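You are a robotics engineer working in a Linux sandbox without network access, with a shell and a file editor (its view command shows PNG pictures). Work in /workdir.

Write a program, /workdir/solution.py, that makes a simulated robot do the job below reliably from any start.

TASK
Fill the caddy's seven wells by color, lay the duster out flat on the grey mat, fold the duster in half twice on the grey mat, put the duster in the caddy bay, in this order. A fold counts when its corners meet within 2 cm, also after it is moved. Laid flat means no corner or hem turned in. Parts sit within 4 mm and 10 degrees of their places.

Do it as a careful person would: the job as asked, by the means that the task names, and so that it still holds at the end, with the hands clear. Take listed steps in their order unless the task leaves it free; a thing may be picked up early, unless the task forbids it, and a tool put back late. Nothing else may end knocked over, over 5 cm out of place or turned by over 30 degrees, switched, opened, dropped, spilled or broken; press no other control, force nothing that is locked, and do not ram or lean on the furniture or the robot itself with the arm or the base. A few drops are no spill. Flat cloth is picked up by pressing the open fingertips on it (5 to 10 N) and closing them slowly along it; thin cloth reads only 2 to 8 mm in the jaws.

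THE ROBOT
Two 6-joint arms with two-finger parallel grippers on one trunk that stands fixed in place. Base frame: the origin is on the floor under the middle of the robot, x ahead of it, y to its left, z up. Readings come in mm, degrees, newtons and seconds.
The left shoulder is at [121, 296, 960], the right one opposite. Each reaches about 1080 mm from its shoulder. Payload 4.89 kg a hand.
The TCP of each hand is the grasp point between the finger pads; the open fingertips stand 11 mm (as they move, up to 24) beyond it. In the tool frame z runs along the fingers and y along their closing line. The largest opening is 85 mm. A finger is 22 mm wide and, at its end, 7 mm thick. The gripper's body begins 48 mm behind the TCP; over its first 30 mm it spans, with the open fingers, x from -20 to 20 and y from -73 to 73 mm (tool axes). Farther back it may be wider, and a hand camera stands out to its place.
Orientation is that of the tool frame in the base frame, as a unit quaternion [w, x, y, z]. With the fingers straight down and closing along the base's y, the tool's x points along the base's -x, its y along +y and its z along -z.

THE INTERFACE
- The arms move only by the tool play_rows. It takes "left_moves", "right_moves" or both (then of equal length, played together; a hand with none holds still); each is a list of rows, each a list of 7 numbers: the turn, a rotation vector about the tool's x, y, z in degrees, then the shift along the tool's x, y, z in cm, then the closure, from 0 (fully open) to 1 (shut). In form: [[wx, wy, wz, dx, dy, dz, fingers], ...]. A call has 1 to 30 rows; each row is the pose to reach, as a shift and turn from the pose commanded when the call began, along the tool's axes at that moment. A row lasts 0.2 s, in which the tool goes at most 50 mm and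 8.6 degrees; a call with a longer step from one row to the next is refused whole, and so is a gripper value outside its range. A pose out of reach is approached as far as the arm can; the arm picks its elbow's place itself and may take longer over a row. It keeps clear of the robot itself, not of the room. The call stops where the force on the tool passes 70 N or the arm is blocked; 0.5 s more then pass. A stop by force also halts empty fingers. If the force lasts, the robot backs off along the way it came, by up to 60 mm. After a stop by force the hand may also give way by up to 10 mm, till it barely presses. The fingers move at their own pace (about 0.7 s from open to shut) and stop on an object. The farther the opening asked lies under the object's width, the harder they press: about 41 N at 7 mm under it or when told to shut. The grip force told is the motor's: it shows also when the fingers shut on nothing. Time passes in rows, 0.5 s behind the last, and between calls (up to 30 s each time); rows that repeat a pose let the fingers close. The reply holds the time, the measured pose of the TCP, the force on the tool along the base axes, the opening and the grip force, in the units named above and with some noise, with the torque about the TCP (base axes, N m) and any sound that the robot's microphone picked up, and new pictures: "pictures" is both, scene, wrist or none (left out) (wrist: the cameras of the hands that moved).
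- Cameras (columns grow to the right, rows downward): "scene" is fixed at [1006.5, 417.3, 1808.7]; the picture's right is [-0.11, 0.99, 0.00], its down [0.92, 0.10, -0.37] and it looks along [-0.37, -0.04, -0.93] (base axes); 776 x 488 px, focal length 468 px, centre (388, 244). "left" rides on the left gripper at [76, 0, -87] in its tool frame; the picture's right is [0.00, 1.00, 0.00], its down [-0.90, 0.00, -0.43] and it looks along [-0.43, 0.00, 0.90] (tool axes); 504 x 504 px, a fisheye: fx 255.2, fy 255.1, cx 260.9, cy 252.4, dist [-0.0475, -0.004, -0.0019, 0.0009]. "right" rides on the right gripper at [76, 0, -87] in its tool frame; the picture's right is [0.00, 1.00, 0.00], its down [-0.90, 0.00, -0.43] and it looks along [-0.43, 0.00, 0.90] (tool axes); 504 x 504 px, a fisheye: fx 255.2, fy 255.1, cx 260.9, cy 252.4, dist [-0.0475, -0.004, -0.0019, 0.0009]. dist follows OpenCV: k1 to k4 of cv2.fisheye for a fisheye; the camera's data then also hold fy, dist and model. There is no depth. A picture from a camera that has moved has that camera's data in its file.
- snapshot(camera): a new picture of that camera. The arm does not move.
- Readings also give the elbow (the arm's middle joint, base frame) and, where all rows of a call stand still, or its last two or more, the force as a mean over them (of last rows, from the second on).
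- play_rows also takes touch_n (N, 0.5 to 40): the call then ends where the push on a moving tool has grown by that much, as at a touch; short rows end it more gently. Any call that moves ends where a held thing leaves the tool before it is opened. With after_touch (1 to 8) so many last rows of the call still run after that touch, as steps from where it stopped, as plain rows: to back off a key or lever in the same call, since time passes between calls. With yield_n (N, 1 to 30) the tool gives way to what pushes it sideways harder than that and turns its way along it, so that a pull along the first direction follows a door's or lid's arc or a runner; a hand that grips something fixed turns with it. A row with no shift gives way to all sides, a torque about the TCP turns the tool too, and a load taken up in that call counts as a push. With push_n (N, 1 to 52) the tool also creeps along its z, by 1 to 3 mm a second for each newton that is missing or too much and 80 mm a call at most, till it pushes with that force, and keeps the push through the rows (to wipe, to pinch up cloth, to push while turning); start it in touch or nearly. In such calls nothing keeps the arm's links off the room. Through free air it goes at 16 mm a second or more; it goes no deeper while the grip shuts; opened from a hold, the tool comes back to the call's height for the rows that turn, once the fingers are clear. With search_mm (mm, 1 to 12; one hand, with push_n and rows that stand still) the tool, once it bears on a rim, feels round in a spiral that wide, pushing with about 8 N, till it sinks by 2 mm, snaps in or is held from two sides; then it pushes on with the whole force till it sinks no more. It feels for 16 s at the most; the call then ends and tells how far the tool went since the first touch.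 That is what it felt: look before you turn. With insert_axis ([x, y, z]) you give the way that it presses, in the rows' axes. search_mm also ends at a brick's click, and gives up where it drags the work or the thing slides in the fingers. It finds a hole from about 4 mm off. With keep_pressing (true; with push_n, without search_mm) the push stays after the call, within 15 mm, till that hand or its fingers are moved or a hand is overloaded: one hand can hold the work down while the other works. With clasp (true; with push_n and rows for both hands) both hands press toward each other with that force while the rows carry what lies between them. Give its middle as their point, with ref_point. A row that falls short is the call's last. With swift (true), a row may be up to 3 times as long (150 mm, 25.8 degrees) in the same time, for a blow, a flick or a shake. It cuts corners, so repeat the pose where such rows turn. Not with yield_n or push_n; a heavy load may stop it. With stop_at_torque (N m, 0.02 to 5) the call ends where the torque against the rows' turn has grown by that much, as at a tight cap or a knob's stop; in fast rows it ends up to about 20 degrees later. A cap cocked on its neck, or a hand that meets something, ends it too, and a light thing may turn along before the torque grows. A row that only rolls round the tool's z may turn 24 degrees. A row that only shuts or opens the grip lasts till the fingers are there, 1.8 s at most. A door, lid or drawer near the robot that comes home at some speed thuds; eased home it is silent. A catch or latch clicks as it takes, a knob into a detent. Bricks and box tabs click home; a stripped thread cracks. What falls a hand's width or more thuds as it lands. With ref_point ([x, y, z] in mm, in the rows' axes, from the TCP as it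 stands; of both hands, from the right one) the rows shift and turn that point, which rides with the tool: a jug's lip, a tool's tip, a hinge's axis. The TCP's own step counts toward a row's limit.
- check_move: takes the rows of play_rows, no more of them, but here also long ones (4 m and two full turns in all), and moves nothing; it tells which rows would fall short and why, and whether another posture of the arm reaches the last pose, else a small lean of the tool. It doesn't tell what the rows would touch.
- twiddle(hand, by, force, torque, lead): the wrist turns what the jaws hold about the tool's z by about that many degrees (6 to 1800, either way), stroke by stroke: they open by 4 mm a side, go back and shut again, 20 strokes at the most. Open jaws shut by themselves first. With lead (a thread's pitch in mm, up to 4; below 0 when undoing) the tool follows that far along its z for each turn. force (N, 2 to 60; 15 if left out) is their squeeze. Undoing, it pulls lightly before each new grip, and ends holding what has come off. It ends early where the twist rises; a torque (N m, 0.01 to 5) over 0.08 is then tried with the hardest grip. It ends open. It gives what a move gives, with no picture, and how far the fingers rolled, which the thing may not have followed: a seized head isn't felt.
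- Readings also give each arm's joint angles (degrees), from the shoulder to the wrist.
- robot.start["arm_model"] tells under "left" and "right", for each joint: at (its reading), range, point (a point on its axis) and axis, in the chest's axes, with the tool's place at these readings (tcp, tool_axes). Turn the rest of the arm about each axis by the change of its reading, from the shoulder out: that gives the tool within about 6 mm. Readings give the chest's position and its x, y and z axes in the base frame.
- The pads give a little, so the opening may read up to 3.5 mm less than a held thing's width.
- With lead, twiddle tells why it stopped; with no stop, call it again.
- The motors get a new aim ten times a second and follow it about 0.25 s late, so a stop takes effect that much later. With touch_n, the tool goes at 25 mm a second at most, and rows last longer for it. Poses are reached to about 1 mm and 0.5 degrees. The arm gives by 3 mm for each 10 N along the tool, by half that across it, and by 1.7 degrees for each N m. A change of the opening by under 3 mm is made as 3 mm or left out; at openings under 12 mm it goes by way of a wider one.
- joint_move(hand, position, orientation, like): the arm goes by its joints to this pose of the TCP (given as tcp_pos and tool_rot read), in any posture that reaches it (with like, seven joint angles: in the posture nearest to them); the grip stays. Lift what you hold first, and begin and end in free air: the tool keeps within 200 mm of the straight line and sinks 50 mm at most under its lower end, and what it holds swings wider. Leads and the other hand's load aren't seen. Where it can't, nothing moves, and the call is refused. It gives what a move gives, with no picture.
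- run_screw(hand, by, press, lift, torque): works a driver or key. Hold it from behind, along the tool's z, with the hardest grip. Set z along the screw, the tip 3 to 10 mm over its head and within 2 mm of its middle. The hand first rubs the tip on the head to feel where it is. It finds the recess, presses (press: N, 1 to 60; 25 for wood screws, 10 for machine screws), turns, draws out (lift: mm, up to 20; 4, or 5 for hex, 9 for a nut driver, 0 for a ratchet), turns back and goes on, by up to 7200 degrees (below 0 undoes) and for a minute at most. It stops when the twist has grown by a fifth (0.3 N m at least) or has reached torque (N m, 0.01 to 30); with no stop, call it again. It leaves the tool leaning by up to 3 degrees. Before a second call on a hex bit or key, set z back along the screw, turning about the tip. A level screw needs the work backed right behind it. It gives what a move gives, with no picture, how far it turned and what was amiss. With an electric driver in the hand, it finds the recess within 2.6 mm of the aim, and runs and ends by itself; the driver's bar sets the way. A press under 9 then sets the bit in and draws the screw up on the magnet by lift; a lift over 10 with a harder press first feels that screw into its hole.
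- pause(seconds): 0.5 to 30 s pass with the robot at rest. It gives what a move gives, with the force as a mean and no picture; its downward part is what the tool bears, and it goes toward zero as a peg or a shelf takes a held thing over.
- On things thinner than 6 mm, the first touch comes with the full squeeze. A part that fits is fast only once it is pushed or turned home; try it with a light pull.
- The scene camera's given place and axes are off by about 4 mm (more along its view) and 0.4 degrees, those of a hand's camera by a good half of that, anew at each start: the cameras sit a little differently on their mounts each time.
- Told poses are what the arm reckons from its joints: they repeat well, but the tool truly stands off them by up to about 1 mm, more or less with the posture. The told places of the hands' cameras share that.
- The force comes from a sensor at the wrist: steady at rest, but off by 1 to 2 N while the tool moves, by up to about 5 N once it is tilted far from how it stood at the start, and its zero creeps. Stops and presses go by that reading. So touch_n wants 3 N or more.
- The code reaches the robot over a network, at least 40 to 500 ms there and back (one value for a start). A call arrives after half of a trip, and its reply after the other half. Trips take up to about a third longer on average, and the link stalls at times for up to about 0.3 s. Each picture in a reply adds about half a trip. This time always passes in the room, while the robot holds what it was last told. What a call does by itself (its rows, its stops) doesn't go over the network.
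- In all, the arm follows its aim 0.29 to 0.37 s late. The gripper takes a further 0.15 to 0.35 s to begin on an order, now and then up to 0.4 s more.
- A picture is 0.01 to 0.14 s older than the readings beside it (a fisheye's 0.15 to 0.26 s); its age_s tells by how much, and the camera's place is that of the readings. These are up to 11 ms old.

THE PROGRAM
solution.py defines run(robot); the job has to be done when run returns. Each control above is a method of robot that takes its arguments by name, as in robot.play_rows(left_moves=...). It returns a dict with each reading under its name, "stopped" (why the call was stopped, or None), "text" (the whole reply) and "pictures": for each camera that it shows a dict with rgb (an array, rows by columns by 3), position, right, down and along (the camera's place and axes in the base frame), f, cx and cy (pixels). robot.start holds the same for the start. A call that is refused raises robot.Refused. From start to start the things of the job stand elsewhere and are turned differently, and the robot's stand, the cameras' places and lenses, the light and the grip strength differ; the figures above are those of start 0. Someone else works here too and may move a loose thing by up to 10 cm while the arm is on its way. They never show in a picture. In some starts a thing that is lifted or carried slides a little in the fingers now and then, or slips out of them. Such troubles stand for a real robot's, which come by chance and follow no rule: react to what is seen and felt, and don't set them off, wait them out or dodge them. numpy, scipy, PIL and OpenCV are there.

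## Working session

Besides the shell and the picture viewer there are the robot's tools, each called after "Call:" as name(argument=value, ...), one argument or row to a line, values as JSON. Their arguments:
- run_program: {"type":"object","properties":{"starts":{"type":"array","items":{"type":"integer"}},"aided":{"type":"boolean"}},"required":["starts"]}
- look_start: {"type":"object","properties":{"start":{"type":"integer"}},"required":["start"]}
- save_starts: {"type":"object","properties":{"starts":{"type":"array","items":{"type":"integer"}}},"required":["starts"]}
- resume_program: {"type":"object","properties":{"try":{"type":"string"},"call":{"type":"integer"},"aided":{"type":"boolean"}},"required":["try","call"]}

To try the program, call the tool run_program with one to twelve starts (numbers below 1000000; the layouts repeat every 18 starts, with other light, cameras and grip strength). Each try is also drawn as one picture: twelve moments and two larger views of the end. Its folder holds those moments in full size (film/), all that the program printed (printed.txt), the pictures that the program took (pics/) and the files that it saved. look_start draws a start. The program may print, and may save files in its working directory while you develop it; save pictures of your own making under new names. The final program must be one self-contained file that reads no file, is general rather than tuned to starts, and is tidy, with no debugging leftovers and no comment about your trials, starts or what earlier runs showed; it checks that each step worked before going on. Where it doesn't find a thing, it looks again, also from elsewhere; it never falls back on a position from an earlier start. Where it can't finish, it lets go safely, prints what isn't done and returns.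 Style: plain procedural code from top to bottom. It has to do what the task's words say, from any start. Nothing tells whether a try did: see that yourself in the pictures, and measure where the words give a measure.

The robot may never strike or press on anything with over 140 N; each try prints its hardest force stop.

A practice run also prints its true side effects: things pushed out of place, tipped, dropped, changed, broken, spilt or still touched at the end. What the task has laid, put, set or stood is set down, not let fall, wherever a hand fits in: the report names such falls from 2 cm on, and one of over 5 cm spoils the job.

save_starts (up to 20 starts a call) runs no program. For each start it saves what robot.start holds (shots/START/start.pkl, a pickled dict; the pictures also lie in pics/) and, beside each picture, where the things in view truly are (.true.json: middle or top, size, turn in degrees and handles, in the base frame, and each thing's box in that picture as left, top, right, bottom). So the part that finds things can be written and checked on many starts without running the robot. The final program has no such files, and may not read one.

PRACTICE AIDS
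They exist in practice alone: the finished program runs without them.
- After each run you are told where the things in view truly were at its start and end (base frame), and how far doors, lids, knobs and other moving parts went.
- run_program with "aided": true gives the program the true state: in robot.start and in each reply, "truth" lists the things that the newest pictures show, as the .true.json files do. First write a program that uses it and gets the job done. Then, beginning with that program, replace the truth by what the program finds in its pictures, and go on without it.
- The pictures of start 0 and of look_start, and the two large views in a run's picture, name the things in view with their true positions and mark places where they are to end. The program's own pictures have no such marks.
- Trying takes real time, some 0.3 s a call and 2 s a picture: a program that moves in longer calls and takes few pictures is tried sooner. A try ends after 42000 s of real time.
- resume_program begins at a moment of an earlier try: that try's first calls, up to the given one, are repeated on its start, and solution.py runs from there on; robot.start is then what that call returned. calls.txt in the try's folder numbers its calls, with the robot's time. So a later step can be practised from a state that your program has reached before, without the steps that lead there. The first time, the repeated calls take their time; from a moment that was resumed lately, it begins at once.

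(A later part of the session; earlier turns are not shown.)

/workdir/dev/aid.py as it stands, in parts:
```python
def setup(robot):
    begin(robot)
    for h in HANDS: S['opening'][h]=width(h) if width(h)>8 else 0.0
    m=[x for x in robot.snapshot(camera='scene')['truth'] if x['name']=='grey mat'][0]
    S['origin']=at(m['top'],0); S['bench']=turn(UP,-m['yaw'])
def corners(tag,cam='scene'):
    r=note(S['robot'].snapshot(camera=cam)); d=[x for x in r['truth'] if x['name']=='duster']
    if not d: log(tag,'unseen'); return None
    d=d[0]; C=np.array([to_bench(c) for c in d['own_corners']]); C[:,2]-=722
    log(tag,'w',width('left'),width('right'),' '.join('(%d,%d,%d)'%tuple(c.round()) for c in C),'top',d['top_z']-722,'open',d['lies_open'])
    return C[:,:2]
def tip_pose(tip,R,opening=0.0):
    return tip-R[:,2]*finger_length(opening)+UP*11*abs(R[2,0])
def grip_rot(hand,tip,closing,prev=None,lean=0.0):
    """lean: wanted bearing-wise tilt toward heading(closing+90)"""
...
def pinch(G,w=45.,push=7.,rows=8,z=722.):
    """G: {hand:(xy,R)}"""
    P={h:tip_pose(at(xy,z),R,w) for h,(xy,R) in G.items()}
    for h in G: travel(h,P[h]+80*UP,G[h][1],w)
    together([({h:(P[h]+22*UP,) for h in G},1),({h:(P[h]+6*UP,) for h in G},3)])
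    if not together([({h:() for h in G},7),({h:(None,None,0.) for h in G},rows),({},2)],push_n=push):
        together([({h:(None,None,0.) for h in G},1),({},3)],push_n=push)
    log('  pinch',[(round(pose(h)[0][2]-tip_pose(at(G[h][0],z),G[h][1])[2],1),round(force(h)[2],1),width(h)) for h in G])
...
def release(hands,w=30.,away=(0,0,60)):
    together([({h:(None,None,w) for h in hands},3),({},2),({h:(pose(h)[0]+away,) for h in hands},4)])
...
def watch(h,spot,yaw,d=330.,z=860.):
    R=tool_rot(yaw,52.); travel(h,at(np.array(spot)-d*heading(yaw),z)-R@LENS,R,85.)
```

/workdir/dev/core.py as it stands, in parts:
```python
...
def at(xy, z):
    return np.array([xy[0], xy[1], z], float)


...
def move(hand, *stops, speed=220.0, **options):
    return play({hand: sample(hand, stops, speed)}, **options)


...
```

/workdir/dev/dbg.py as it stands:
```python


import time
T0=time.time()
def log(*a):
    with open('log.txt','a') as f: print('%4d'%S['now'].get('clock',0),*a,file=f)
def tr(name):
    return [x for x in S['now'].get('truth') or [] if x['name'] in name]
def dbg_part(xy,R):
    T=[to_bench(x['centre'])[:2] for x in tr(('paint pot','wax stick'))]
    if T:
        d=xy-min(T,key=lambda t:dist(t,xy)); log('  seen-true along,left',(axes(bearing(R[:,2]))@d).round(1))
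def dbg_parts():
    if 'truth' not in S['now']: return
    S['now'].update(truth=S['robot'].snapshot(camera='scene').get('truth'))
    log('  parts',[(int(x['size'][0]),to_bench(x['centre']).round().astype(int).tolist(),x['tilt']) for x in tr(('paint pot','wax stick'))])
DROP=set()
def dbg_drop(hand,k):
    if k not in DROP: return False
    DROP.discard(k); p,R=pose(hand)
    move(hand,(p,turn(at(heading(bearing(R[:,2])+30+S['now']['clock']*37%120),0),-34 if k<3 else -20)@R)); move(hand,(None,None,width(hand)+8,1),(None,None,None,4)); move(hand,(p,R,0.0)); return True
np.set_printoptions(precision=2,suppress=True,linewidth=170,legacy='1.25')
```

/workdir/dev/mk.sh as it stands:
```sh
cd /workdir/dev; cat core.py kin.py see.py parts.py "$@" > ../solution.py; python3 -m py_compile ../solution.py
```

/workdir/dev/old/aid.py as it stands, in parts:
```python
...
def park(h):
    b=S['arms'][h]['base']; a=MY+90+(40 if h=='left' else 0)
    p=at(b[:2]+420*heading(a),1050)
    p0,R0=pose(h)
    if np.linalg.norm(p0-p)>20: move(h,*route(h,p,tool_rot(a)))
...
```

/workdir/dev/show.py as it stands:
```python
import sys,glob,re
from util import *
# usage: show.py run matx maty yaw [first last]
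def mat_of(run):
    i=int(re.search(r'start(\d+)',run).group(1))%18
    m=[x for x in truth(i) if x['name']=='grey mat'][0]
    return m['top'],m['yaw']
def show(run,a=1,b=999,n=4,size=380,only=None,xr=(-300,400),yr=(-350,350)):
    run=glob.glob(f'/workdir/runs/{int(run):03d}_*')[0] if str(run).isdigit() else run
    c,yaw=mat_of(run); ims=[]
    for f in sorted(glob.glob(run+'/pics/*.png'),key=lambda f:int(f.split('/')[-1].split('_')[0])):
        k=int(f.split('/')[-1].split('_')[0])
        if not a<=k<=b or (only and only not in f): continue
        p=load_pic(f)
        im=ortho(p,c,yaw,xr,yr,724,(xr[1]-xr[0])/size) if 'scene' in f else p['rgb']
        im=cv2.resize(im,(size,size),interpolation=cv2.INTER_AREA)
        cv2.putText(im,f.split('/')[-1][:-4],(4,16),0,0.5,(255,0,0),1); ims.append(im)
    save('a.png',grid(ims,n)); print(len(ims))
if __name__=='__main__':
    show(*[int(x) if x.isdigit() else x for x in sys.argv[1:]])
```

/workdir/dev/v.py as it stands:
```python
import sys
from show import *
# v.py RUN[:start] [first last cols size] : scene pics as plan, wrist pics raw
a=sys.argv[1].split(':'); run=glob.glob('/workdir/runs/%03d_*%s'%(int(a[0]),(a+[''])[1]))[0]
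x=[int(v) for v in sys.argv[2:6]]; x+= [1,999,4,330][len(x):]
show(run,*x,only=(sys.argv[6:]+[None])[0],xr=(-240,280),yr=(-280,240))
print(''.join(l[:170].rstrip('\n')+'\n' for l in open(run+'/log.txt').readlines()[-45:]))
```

View /workdir/my/a.png

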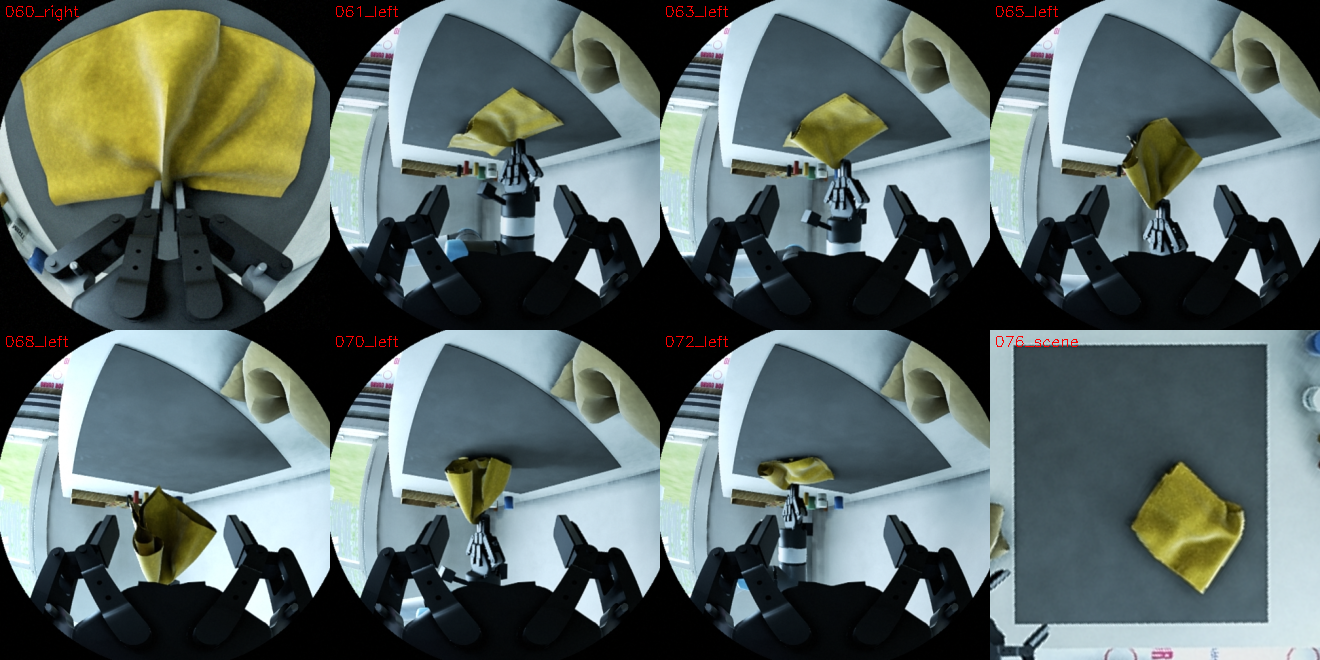

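```bash
cd /workdir/dev; sed -i "s/ if 'scene' in f else p\['rgb'\]/ if 'scene' in f else (p['rgb'][::-1,::-1][130:470,70:410] if p['down'][2]>0.7 else p['rgb'])/" show.py
cat > e1.py <<'EOF'


def run(robot):
    setup(robot)
    h='right'; M=np.array([128.,34.])
    watch('left',(0,-20),50.)
    R=grip_rot(h,at(M,722),0)
    pinch({h:(M,R)},50.,8.)
    corners('pinched',h)
    tip=lambda x,y,z:(tip_pose(at(M+[x,y],722+z),R),R)
    move(h,tip(-8,0,40),tip(-50,0,100),speed=80); corners('1','left')
    move(h,tip(-128,-10,125),speed=80); corners('2','left')
    move(h,tip(-200,-5,95),speed=80); corners('3','left')
    move(h,tip(-240,0,40),tip(-250,0,16),speed=80); corners('down','left')
    release([h]); corners('rel','left'); park(h); corners('end')
EOF
sh mk.sh dbg.py aid.py e1.py
```

```text
(no output)
```

Call:
resume_program(
  try="028_start3",
  call=35,
  aided=true,
)

```text
start 3: the program ran to its end; ended at 150 s after 18 calls; force stops 0; side effects: none; picture: runs/033_start3/film.png
truly, at the start (base frame, mm): paint pot middle [931.0, -249.0, 746.0], turned -151.0 degrees; paint pot middle [926.0, -325.0, 746.0], turned 73.0 degrees; paint pot middle [1018.0, -252.0, 746.0], turned 13.0 degrees; wax stick middle [869.0, -263.0, 745.0], turned -116.0 degrees; wax stick middle [827.0, -264.0, 745.0], turned -18.0 degrees; wax stick middle [1026.0, -364.0, 745.0], turned 45.0 degrees; wax stick middle [830.0, -346.0, 745.0], turned -105.0 degrees; duster middle [654.0, -272.0, 735.0], its own corners [[638.0, -208.0, 721.0], [557.0, -256.0, 721.0], [773.0, -309.0, 721.0], [727.0, -180.0, 722.0]], 32% lying open; grey mat top [798.0, 25.0, 722.0], turned -90.0 degrees; caddy bay top [686.0, -483.0, 726.0], turned -90.0 degrees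; touch-up caddy middle [748.0, -483.0, 738.0], turned -90.0 degrees
truly, at the end (base frame, mm): paint pot middle [931.0, -249.0, 746.0], turned -151.0 degrees; paint pot middle [926.0, -325.0, 746.0], turned 73.0 degrees; paint pot middle [1018.0, -252.0, 746.0], turned 13.0 degrees; wax stick middle [869.0, -263.0, 745.0], turned -116.0 degrees; wax stick middle [827.0, -264.0, 745.0], turned -18.0 degrees; wax stick middle [1026.0, -364.0, 745.0], turned 45.0 degrees; wax stick middle [830.0, -346.0, 745.0], turned -105.0 degrees; duster middle [771.0, 76.0, 729.0], its own corners [[697.0, 159.0, 724.0], [787.0, 5.0, 733.0], [780.0, -9.0, 729.0], [694.0, 164.0, 723.0]], 27% lying open; grey mat top [798.0, 25.0, 722.0], turned -90.0 degrees; caddy bay top [686.0, -483.0, 726.0], turned -90.0 degrees; work shorts middle [768.0, 380.0, 746.0], its own corners (two of the hem, then the upper outer ends) [[845.0, 352.0, 721.0], [668.0, 344.0, 721.0], [779.0, 384.0, 741.0], [789.0, 355.0, 748.0]], the middle of its top edge [840.0, 339.0, 744.0], 21% lying open; touch-up caddy middle [748.0, -483.0, 738.0], turned -90.0 degrees
```

```bash
cd /workdir/dev; python3 v.py 33 56 999 4 330
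```

```text
7
 133   pinch [(2.0, 6.9, 4.4)]
 133 pinched w 85.1 4.4 (-134,-101,2) (160,-90,2) (158,-93,2) (-140,-103,2) top 18.0 open 0.49
 136 1 w 85.1 2.1 (-134,-101,2) (122,-19,6) (135,-35,2) (-139,-104,2) top 110.0 open 0.41
 138 2 w 85.1 2.1 (-134,-101,2) (38,13,35) (41,12,10) (-139,-104,2) top 140.0 open 0.31
 140 SHORT  ['reach, approached as far as the arm can: row 5 (row 5: joint 3 at its end (1 is at the shoulder); short by 9.0 mm and 0.0 degrees)']
 140 3 w 85.1 2.1 (-134,-101,2) (3,-1,17) (23,-6,7) (-139,-103,1) top 112.0 open 0.26
 141 SHORT  ['reach, approached as far as the arm can: row 1 (row 1: joint 3 at its end (1 is at the shoulder); short by 8.0 mm and 0.0 degrees)']
 141 down w 85.1 2.1 (-134,-101,2) (4,-1,16) (24,-7,9) (-139,-104,1) top 106.0 open 0.26
 145 SHORT  ['reach, approached as far as the arm can: row 7 (row 7: joint 3 at its end (1 is at the shoulder); short by 8.0 mm and 0.0 degrees)']
 145 rel w 85.1 30.0 (-134,-101,2) (20,-11,11) (34,-18,7) (-139,-104,1) top 27.0 open 0.27
 149 end w 85.1 30.0 (-134,-101,2) (20,-11,11) (34,-18,7) (-139,-104,1) top 27.0 open 0.27
```

View /workdir/my/a.png

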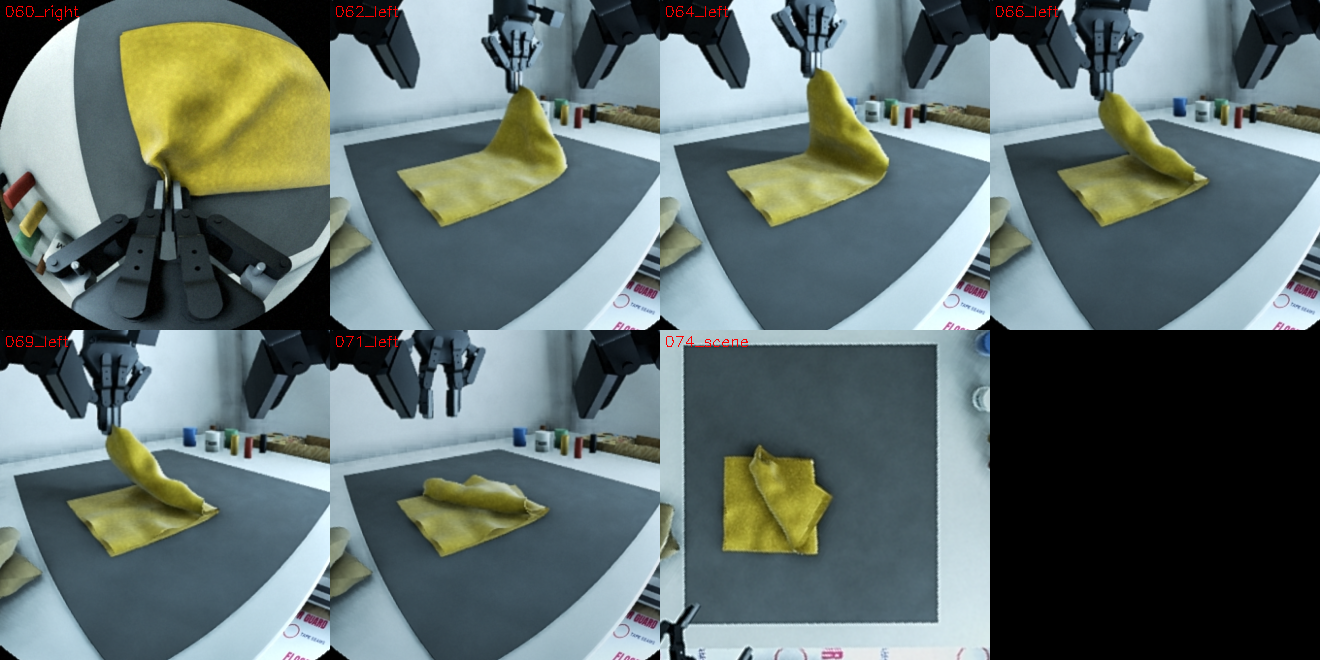

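```bash
cd /workdir; ls; ls dev; wc -l dev/*.py; cat dev/core.py dev/kin.py
```

```text
__pycache__
dev
my
pics
runs
shots
solution.py
start0
aid.py
core.py
dbg.py
e1.py
e2.py
e3.py
e4.py
kin.py
last.py
lib.py
mk.sh
old
parts.py
pv.py
see.py
show.py
t_det.py
util.py
v.py
wr.py
   92 dev/aid.py
  154 dev/core.py
   22 dev/dbg.py
   15 dev/e1.py
   15 dev/e2.py
   16 dev/e3.py
   34 dev/e4.py
   92 dev/kin.py
   11 dev/last.py
   20 dev/lib.py
  425 dev/parts.py
   10 dev/pv.py
  130 dev/see.py
   20 dev/show.py
   15 dev/t_det.py
   30 dev/util.py
    7 dev/v.py
    7 dev/wr.py
 1115 total
import cv2
import numpy as np
from scipy import ndimage
from scipy.optimize import least_squares, linear_sum_assignment
from scipy.spatial.transform import Rotation

HANDS = ('left', 'right')
UP = np.array([0.0, 0.0, 1.0])
LENS = np.array([76.0, 0.0, -87.0])        # hand camera, tool frame
TABLE, MAT_TOP = 720.0, 722.0
MAT_HALF = np.array([200.0, 220.0])
WALLS = np.array([715.0, 345.0])           # at the bench's end and behind it, from the mat's middle
ARM_RADIUS = 65.0
HAND_BULK = np.array([[85.0, 0.0, -92.0], [0.0, 62.0, -58.0], [0.0, -62.0, -58.0]])

S = {}                                     # robot, newest readings and what has been found


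class Trouble(Exception):
    """A step that can't be finished."""


# ---------------------------------------------------------------- geometry

def unit(v):
    v = np.asarray(v, float)
    return v / (np.linalg.norm(v) + 1e-12)


def dist(a, b):
    return np.linalg.norm(np.asarray(a)[..., :2] - np.asarray(b)[..., :2], axis=-1)


def at(xy, z):
    return np.array([xy[0], xy[1], z], float)


def heading(deg):
    return np.array([np.cos(np.radians(deg)), np.sin(np.radians(deg))])


def bearing(v):
    return float(np.degrees(np.arctan2(v[1], v[0])))


def wrap(deg):
    return (deg + 180.0) % 360.0 - 180.0


def axes(deg):
    """Rows: the x and y directions of a frame turned by `deg`."""
    return np.array([heading(deg), heading(deg + 90.0)])


def turn(axis, deg):
    x, y, z = unit(axis)
    K = np.array([[0.0, -z, y], [z, 0.0, -x], [-y, x, 0.0]])
    return np.eye(3) + np.sin(np.radians(deg)) * K + (1.0 - np.cos(np.radians(deg))) * K @ K


def tool_rot(yaw, tilt=0.0):
    """Fingers down, camera behind them as seen along `yaw`, fingertips swung forward by `tilt`."""
    return turn(UP, yaw) @ turn([0, 1, 0], 180.0 - tilt)


def reach_rot(yaw, tilt):
    """Fingertips swung toward `yaw` by `tilt`, with the camera above them."""
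    return tool_rot(yaw + 180.0, -tilt)


# ---------------------------------------------------------------- readings and moves, in the bench's frame

def to_bench(p):
    return S['bench'] @ (np.asarray(p, float) - S['origin'])


def note(reply):
    S['now'].update({k: v for k, v in reply.items() if k != 'pictures'})
    return reply


def pose(hand):
    w, x, y, z = S['now'][hand + '_tool_rot']
    return to_bench(S['now'][hand + '_tcp_pos']), S['bench'] @ Rotation.from_quat([x, y, z, w]).as_matrix()


def width(hand):
    return S['now'][hand + '_grip_width']


def force(hand):
    return S['bench'] @ S['now'][hand + '_force']


def closure(opening):
    return float(np.clip(1.0 - opening / 85.0, 0.0, 1.0))


def finger_length(opening):
    """How far the fingertips stand beyond the TCP."""
    return float(np.interp(opening, [0, 20, 42, 60, 85], [23.5, 23.3, 21.8, 18.5, 10.7]))


def sample(hand, stops, speed):
    """Poses and openings, one for each row, along straight legs through `stops` (place, rotation, opening, rows)."""
    p, R = pose(hand)
    w = S['opening'][hand]
    rows = []
    for stop in stops:
        q, Q, v, n = (old if new is None else new for old, new in zip((p, R, w, 1), (*stop, None, None, None)))
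        spin = Rotation.from_matrix(R.T @ Q).as_rotvec()
        n = int(np.ceil(max(n, np.linalg.norm(q - p) / (0.2 * speed), np.degrees(np.linalg.norm(spin)) / 8.0)))
        rows += [(p + t * (q - p), R @ Rotation.from_rotvec(t * spin).as_matrix(), w + t * (v - w)) for t in np.arange(1, n + 1) / n]
        p, R, w = q, Q, v
    return rows


def play(tracks, **options):
    """Plays the rows of one or both hands; tells whether they all ran."""
    n = max(len(track) for track in tracks.values())
    for first in range(0, n, 30):
        moves = {}
        for hand, track in tracks.items():
            p, R = pose(hand)
            rows = (track + [track[-1]] * n)[first:min(first + 30, n)]
            moves[hand + '_moves'] = [[*np.degrees(Rotation.from_matrix(R.T @ Q).as_rotvec()).tolist(), *(R.T @ (q - p) / 10).tolist(), closure(w)]
                                      for q, Q, w in rows]
            S['opening'][hand] = rows[-1][2]
        reply = note(S['robot'].play_rows(**moves, **options))
        if reply['stopped'] or 'short by' in reply['text']:
            if not options: log('SHORT', (reply['stopped'] or '')[:70], [l[-130:] for l in reply['text'].split('\n') if 'short by' in l]) #DBG
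            return False
    return True


def move(hand, *stops, speed=220.0, **options):
    return play({hand: sample(hand, stops, speed)}, **options)


def placed(pic):
    """A picture with its camera's place and axes in the bench's frame."""
    return {**pic, 'position': to_bench(pic['position']), **{k: S['bench'] @ pic[k] for k in ('right', 'down', 'along')}}


def snap(camera):
    pic = placed(note(S['robot'].snapshot(camera=camera))['pictures'][camera])
    pic['position'] = pic['position'] + S['lens_shift'][camera] @ [pic['right'], pic['down'], pic['along']]
    return pic


def begin(robot):
    S.update(robot=robot, now=dict(robot.start), origin=np.zeros(3), bench=np.eye(3), arms=read_arms(robot.start))
    S['opening'] = {hand: width(hand) for hand in HANDS}
    S['lens_shift'] = {camera: np.zeros(3) for camera in (*HANDS, 'scene')}


def read_arms(start):
    """Link lengths of both arms, from the arm model."""
    arms = {}
    for hand, model in start['arm_model'].items():
        pts = np.array(model['point']) + start['chest position']
        n = np.array(model['axis'][1])
        flat = lambda v: np.linalg.norm(v - (v @ n) * n)
        along = np.array(model['axis'][5])
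        tool_z = np.array(model['axis'][6])
        wrist = pts[5] + ((pts[6] - pts[5]) @ along) * along
        arms[hand] = dict(base=pts[0], side=(wrist - pts[0]) @ n, upper=flat(pts[3] - pts[1]), fore=flat(pts[4] - pts[3]),
                          neck=flat(wrist - pts[4]), hand=abs((np.array(model['tcp']) + start['chest position'] - wrist) @ tool_z))
    return arms


def posture(hand, p, R):
    """Spare reach (mm), roll of the last joint (degrees) and the arm's joints as points, elbow up."""
    arm = S['arms'][hand]
    base = to_bench(arm['base'])
    wrist = p - arm['hand'] * R[:, 2]
    d = wrist - base
    phi = np.arctan2(d[1], d[0]) - np.arcsin(np.clip(arm['side'] / np.hypot(d[0], d[1]), -1, 1))
    out, n = np.array([np.cos(phi), np.sin(phi), 0.0]), np.array([-np.sin(phi), np.cos(phi), 0.0])
    u = unit(np.cross(R[:, 2], n))
    e = wrist - arm['neck'] * u - base
    r, h = e @ out, e[2]
    span = np.hypot(r, h)
    a, b = arm['upper'], arm['fore']
    rise = np.arctan2(h, r) + np.arccos(np.clip((a * a + span * span - b * b) / (2 * a * span), -1, 1))
    elbow = base + a * (np.cos(rise) * out + np.sin(rise) * UP)
    roll = np.degrees(np.arctan2(R[:, 1] @ -u, R[:, 0] @ -u))
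    return a + b - span, roll, [base, elbow, base + r * out + h * UP, wrist - arm['neck'] * u, wrist, p]


def travel(hand, p, R, opening=None, speed=240.0):
    """Straight to a pose through free air, rolling the way that the last joint allows."""
    p0, R0 = pose(hand)
    r0, r1 = posture(hand, p0, R0)[1], posture(hand, p, R)[1]
    n = int(abs(r1 - r0) // 24) + 1
    stops = []
    for t in np.arange(1, n) / n:
        q, z = p0 + t * (p - p0), unit(R0[:, 2] + t * (R[:, 2] - R0[:, 2]))
        y = unit(np.cross(z, [1.0, 0.0, 0.0]))
        Q = np.column_stack([np.cross(y, z), y, z])
        stops.append((q, Q @ turn(UP, posture(hand, q, Q)[1] - r0 - t * (r1 - r0)), opening))
    return move(hand, *stops, (p, R, opening), speed=speed)


def margin(hand, p, R):
    """How far (mm) a pose stays from the arm's limits and from the walls."""
    spare, roll, joints = posture(hand, p, R)
    arm = np.array(joints[1:5])[:, :2] + ARM_RADIUS
    bulk = (p + HAND_BULK @ R.T)[:, :2] + 22.0
    return min(spare - 6.0, 2.0 * (169.0 - abs(roll)), np.min(WALLS - arm), np.min(WALLS - bulk))


def shoulder(hand):
    return to_bench(S['arms'][hand]['base'])


def park(hand):
    """Draws a hand back from the bench, out of the other's way and of the scene camera's view."""
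    yaw = 130.0 if hand == 'left' else 90.0
    p = at(shoulder(hand)[:2] + 420.0 * heading(yaw), 1050.0)
    if np.linalg.norm(pose(hand)[0] - p) > 20.0:
        travel(hand, p, tool_rot(yaw))


def look(hand):
    move(hand, (None, None, None, 1))
    return snap(hand)


def look_from(hand, spot, height, opening=None):
    """A picture of the hand's camera from about this place, the camera above the fingers."""
    ahead = bearing(spot[:2] - shoulder(hand)[:2])
    side = 1.0 if posture(hand, *pose(hand))[1] > -90.0 else -1.0
    options = []
    for short in (0.0, 60.0, 120.0, 200.0):
        for tilt in (12.0, 24.0):
            for yaw in ahead + np.arange(-90.0, 91.0, 10.0):
                R = reach_rot(yaw, tilt)
                p = at(spot[:2] - (0.25 * (height - TABLE) + short) * heading(yaw), height) - R @ LENS
                roll = posture(hand, p, R)[1]
                if margin(hand, p, R) > 0:
                    options.append((short + tilt + abs(yaw - ahead) / 3 + 40 * (roll * side < 0), p, R))
    if not options:
        raise Trouble('a place on the bench is out of sight')
    travel(hand, *min(options, key=lambda o: o[0])[1:], opening)
    return look(hand)
```

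```bash
cd /workdir; cat dev/aid.py dev/e1.py dev/dbg.py dev/v.py dev/mk.sh dev/lib.py
```

```text
def setup(robot):
    begin(robot)
    for h in HANDS: S['opening'][h]=width(h) if width(h)>8 else 0.0
    m=[x for x in robot.snapshot(camera='scene')['truth'] if x['name']=='grey mat'][0]
    S['origin']=at(m['top'],0); S['bench']=turn(UP,-m['yaw'])
def corners(tag,cam='scene'):
    r=note(S['robot'].snapshot(camera=cam)); d=[x for x in r['truth'] if x['name']=='duster']
    if not d: log(tag,'unseen'); return None
    d=d[0]; C=np.array([to_bench(c) for c in d['own_corners']]); C[:,2]-=722
    log(tag,'w',width('left'),width('right'),' '.join('(%d,%d,%d)'%tuple(c.round()) for c in C),'top',d['top_z']-722,'open',d['lies_open'])
    return C[:,:2]
def tip_pose(tip,R,opening=0.0):
    return tip-R[:,2]*finger_length(opening)+UP*11*abs(R[2,0])
def grip_rot(hand,tip,closing,prev=None,lean=0.0):
    """lean: wanted bearing-wise tilt toward heading(closing+90)"""
    best=None
    for yaw,sg in ((closing+90,1),(closing-90,-1)):
        if prev is not None and tool_rot(yaw)[:,1]@prev[:,1]<0: continue
        for tilt in range(-40,26,5):
            R=tool_rot(yaw,tilt); p=tip_pose(tip,R)
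            cost=abs(tilt-sg*lean)+abs(posture(hand,p,R)[1])/20+10*max(0,8-margin(hand,p,R))
            if best is None or cost<best[0]: best=(cost,R)
    return best[1]
def together(stops,speed=150.,**o):
    """stops: list of ({hand:(p,R,opening)},rows)"""
    hands={h for st,_ in stops for h in st}
    cur={h:(*pose(h),S['opening'][h]) for h in hands}; legs={h:[] for h in hands}
    for st,n in stops:
        nxt={h:tuple(c if x is None else x for c,x in zip(cur[h],(*st.get(h,()),None,None,None))) for h in hands}
        for h in hands:
            n=max(n,np.linalg.norm(nxt[h][0]-cur[h][0])/(0.2*speed),np.degrees(Rotation.from_matrix(cur[h][1].T@nxt[h][1]).magnitude())/8)
        for h in hands: legs[h].append((*nxt[h],np.ceil(n)))
        cur=nxt
    return play({h:sample(h,legs[h],speed) for h in hands},**o)
def pinch(G,w=45.,push=7.,rows=8,z=722.):
    """G: {hand:(xy,R)}"""
    P={h:tip_pose(at(xy,z),R,w) for h,(xy,R) in G.items()}
    for h in G: travel(h,P[h]+80*UP,G[h][1],w)
    together([({h:(P[h]+22*UP,) for h in G},1),({h:(P[h]+6*UP,) for h in G},3)])
    if not together([({h:() for h in G},7),({h:(None,None,0.) for h in G},rows),({},2)],push_n=push):
        together([({h:(None,None,0.) for h in G},1),({},3)],push_n=push)
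    log('  pinch',[(round(pose(h)[0][2]-tip_pose(at(G[h][0],z),G[h][1])[2],1),round(force(h)[2],1),width(h)) for h in G])
def carry(path,speed=120.):
    """path: list of ({hand:tip},closing)"""
    Rs={h:pose(h)[1] for h in path[0][0]}; st=[]
    for tips,cl in path:
        Rs={h:grip_rot(h,tips[h],cl,Rs[h]) for h in tips}
        st.append(({h:(tip_pose(tips[h],Rs[h]),Rs[h]) for h in tips},1))
    return together(st,speed)
def release(hands,w=30.,away=(0,0,60)):
    together([({h:(None,None,w) for h in hands},3),({},2),({h:(pose(h)[0]+away,) for h in hands},4)])
def scoop(h,hem,f,bite=32.,w=48.,roll=8.,push=7.,rows=10,z=722.,R0=None):
    pin=at(hem+f*bite,z); F=at(f,0)
    R=grip_rot(h,pin,bearing(f)) if R0 is None else R0
    R=turn(np.cross(UP,F),-roll)@R
    y=R[:,1]*np.sign(R[:,1]@F)
    tcp=lambda w: tip_pose(pin+2*UP-y*w/2,R,w)
    p=tcp(w)
    travel(h,p+70*UP,R,w); move(h,(p+14*UP,R,w,2))
    move(h,(p-8*UP,R,w,4),touch_n=4)
    z0=pose(h)[0][2]-p[2]
    ok=move(h,(None,None,w,3),*[(at(tcp(w*t),p[2]+z0),R,w*t) for t in np.linspace(1,0,rows+1)[1:]],(None,None,0.,2),push_n=push)
    if not ok: move(h,(None,None,0.,1),(None,None,0.,3),push_n=push)
    log('  scoop touch %.1f end %.1f f %.1f w %.1f'%(z0,pose(h)[0][2]-tcp(0)[2],force(h)[2],width(h)),ok)
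    return R
def torque(h): return S['bench']@S['now'][h+'_torque']
def scoop2(h,hem,f,bite=32.,w=44.,d=2.0,push=8.,rows=10,z=722.,R0=None,probe=False,maxroll=8.):
    pin=at(hem+f*bite,z); F=at(f,0); A=np.cross(UP,F)
    R0=grip_rot(h,pin,bearing(f)) if R0 is None else R0
    def stop(w,d,dz=0):
        R=turn(A,-min(maxroll,np.degrees(np.arctan2(d,w+7))))@R0
        y=R[:,1]*np.sign(R[:,1]@F)
        return tip_pose(pin+(2+dz)*UP-y*w/2,R,w),R,w
    travel(h,*stop(w,d,70)); move(h,stop(w,d,14),(None,None,None,3))
    t0=torque(h); f0=force(h)
    move(h,(*stop(w,d,-8),4),touch_n=4)
    dz=pose(h)[0][2]-stop(w,d)[0][2]
    share=lambda:'F %.1f lever %.0f z %.1f'%((force(h)-f0)[2],-1000*((torque(h)-t0)@A)/(force(h)-f0)[2],pose(h)[0][2]-stop(w,d)[0][2])
    if probe:
        for dd in (0,1,1.5,2,2.5,3,4,d):
            p,R,_=stop(w,dd); move(h,(at(p,pose(h)[0][2]),R,w,2),(None,None,None,7),push_n=push); log('  d',dd,share())
    else:
        move(h,(None,None,w,5),push_n=push); log('  pressed',share())
    zz=pose(h)[0][2]
    ok=move(h,*[(at(stop(w*t,d)[0],zz),*stop(w*t,d)[1:]) for t in np.linspace(1,0,rows+1)[1:]],(None,None,0.,2),push_n=push)
    if not ok: move(h,(None,None,0.,1),(None,None,0.,3),push_n=push)
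    log('  scoop',bite,w,d,share(),width(h),ok)
    return pose(h)[1]
def watch(h,spot,yaw,d=330.,z=860.):
    R=tool_rot(yaw,52.); travel(h,at(np.array(spot)-d*heading(yaw),z)-R@LENS,R,85.)


def run(robot):
    setup(robot)
    h='right'; M=np.array([128.,34.])
    watch('left',(0,-20),50.)
    R=grip_rot(h,at(M,722),0)
    pinch({h:(M,R)},50.,8.)
    corners('pinched',h)
    tip=lambda x,y,z:(tip_pose(at(M+[x,y],722+z),R),R)
    move(h,tip(-8,0,40),tip(-50,0,100),speed=80); corners('1','left')
    move(h,tip(-128,-10,125),speed=80); corners('2','left')
    move(h,tip(-200,-5,95),speed=80); corners('3','left')
    move(h,tip(-240,0,40),tip(-250,0,16),speed=80); corners('down','left')
    release([h]); corners('rel','left'); park(h); corners('end')


import time
T0=time.time()
def log(*a):
    with open('log.txt','a') as f: print('%4d'%S['now'].get('clock',0),*a,file=f)
def tr(name):
    return [x for x in S['now'].get('truth') or [] if x['name'] in name]
def dbg_part(xy,R):
    T=[to_bench(x['centre'])[:2] for x in tr(('paint pot','wax stick'))]
    if T:
        d=xy-min(T,key=lambda t:dist(t,xy)); log('  seen-true along,left',(axes(bearing(R[:,2]))@d).round(1))
def dbg_parts():
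    if 'truth' not in S['now']: return
    S['now'].update(truth=S['robot'].snapshot(camera='scene').get('truth'))
    log('  parts',[(int(x['size'][0]),to_bench(x['centre']).round().astype(int).tolist(),x['tilt']) for x in tr(('paint pot','wax stick'))])
DROP=set()
def dbg_drop(hand,k):
    if k not in DROP: return False
    DROP.discard(k); p,R=pose(hand)
    move(hand,(p,turn(at(heading(bearing(R[:,2])+30+S['now']['clock']*37%120),0),-34 if k<3 else -20)@R)); move(hand,(None,None,width(hand)+8,1),(None,None,None,4)); move(hand,(p,R,0.0)); return True
np.set_printoptions(precision=2,suppress=True,linewidth=170,legacy='1.25')
import sys
from show import *
# v.py RUN[:start] [first last cols size] : scene pics as plan, wrist pics raw
a=sys.argv[1].split(':'); run=glob.glob('/workdir/runs/%03d_*%s'%(int(a[0]),(a+[''])[1]))[0]
x=[int(v) for v in sys.argv[2:6]]; x+= [1,999,4,330][len(x):]
show(run,*x,only=(sys.argv[6:]+[None])[0],xr=(-240,280),yr=(-280,240))
print(''.join(l[:170].rstrip('\n')+'\n' for l in open(run+'/log.txt').readlines()[-45:]))
cd /workdir/dev; cat core.py kin.py see.py parts.py "$@" > ../solution.py; python3 -m py_compile ../solution.py
import sys,glob,re
sys.path.insert(0,'/workdir/dev')
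from util import load_start,truth,load_pic,ortho,save,grid
for _f in ('core','kin','see','parts'): exec(open('/workdir/dev/%s.py'%_f).read())
np.set_printoptions(precision=2,suppress=True,linewidth=170)
def matframe(i):
    m=[x for x in truth(i%18) if x['name']=='grey mat'][0]; c=np.array(m['top'][:2]); E=np.array([heading(m['yaw']),heading(m['yaw']+90)])
    return (lambda x,y: c+np.array([x,y])@E),(lambda p:E@(np.array(p[:2])-c)),c,m['yaw']
def pics(run,kind='wrist'):
    fs=sorted(glob.glob(run+'/pics/*.png'),key=lambda f:int(f.split('/')[-1].split('_')[0]))
    return [f for f in fs if ('scene' in f)==(kind=='scene') and not f.split('/')[-1].startswith('000')]
class Fake: pass
def fake(i,bench=True):
    r=Fake(); r.start=load_start(i%18); S.clear(); begin(r)
    if bench:
        _,_,c,yaw=matframe(i); S['origin']=at(c,0); S['bench']=turn(UP,-yaw)
    return r
def bpic(f): return placed(load_pic(f))
def log(*a): print(*a)
np.set_printoptions(legacy='1.25')
```

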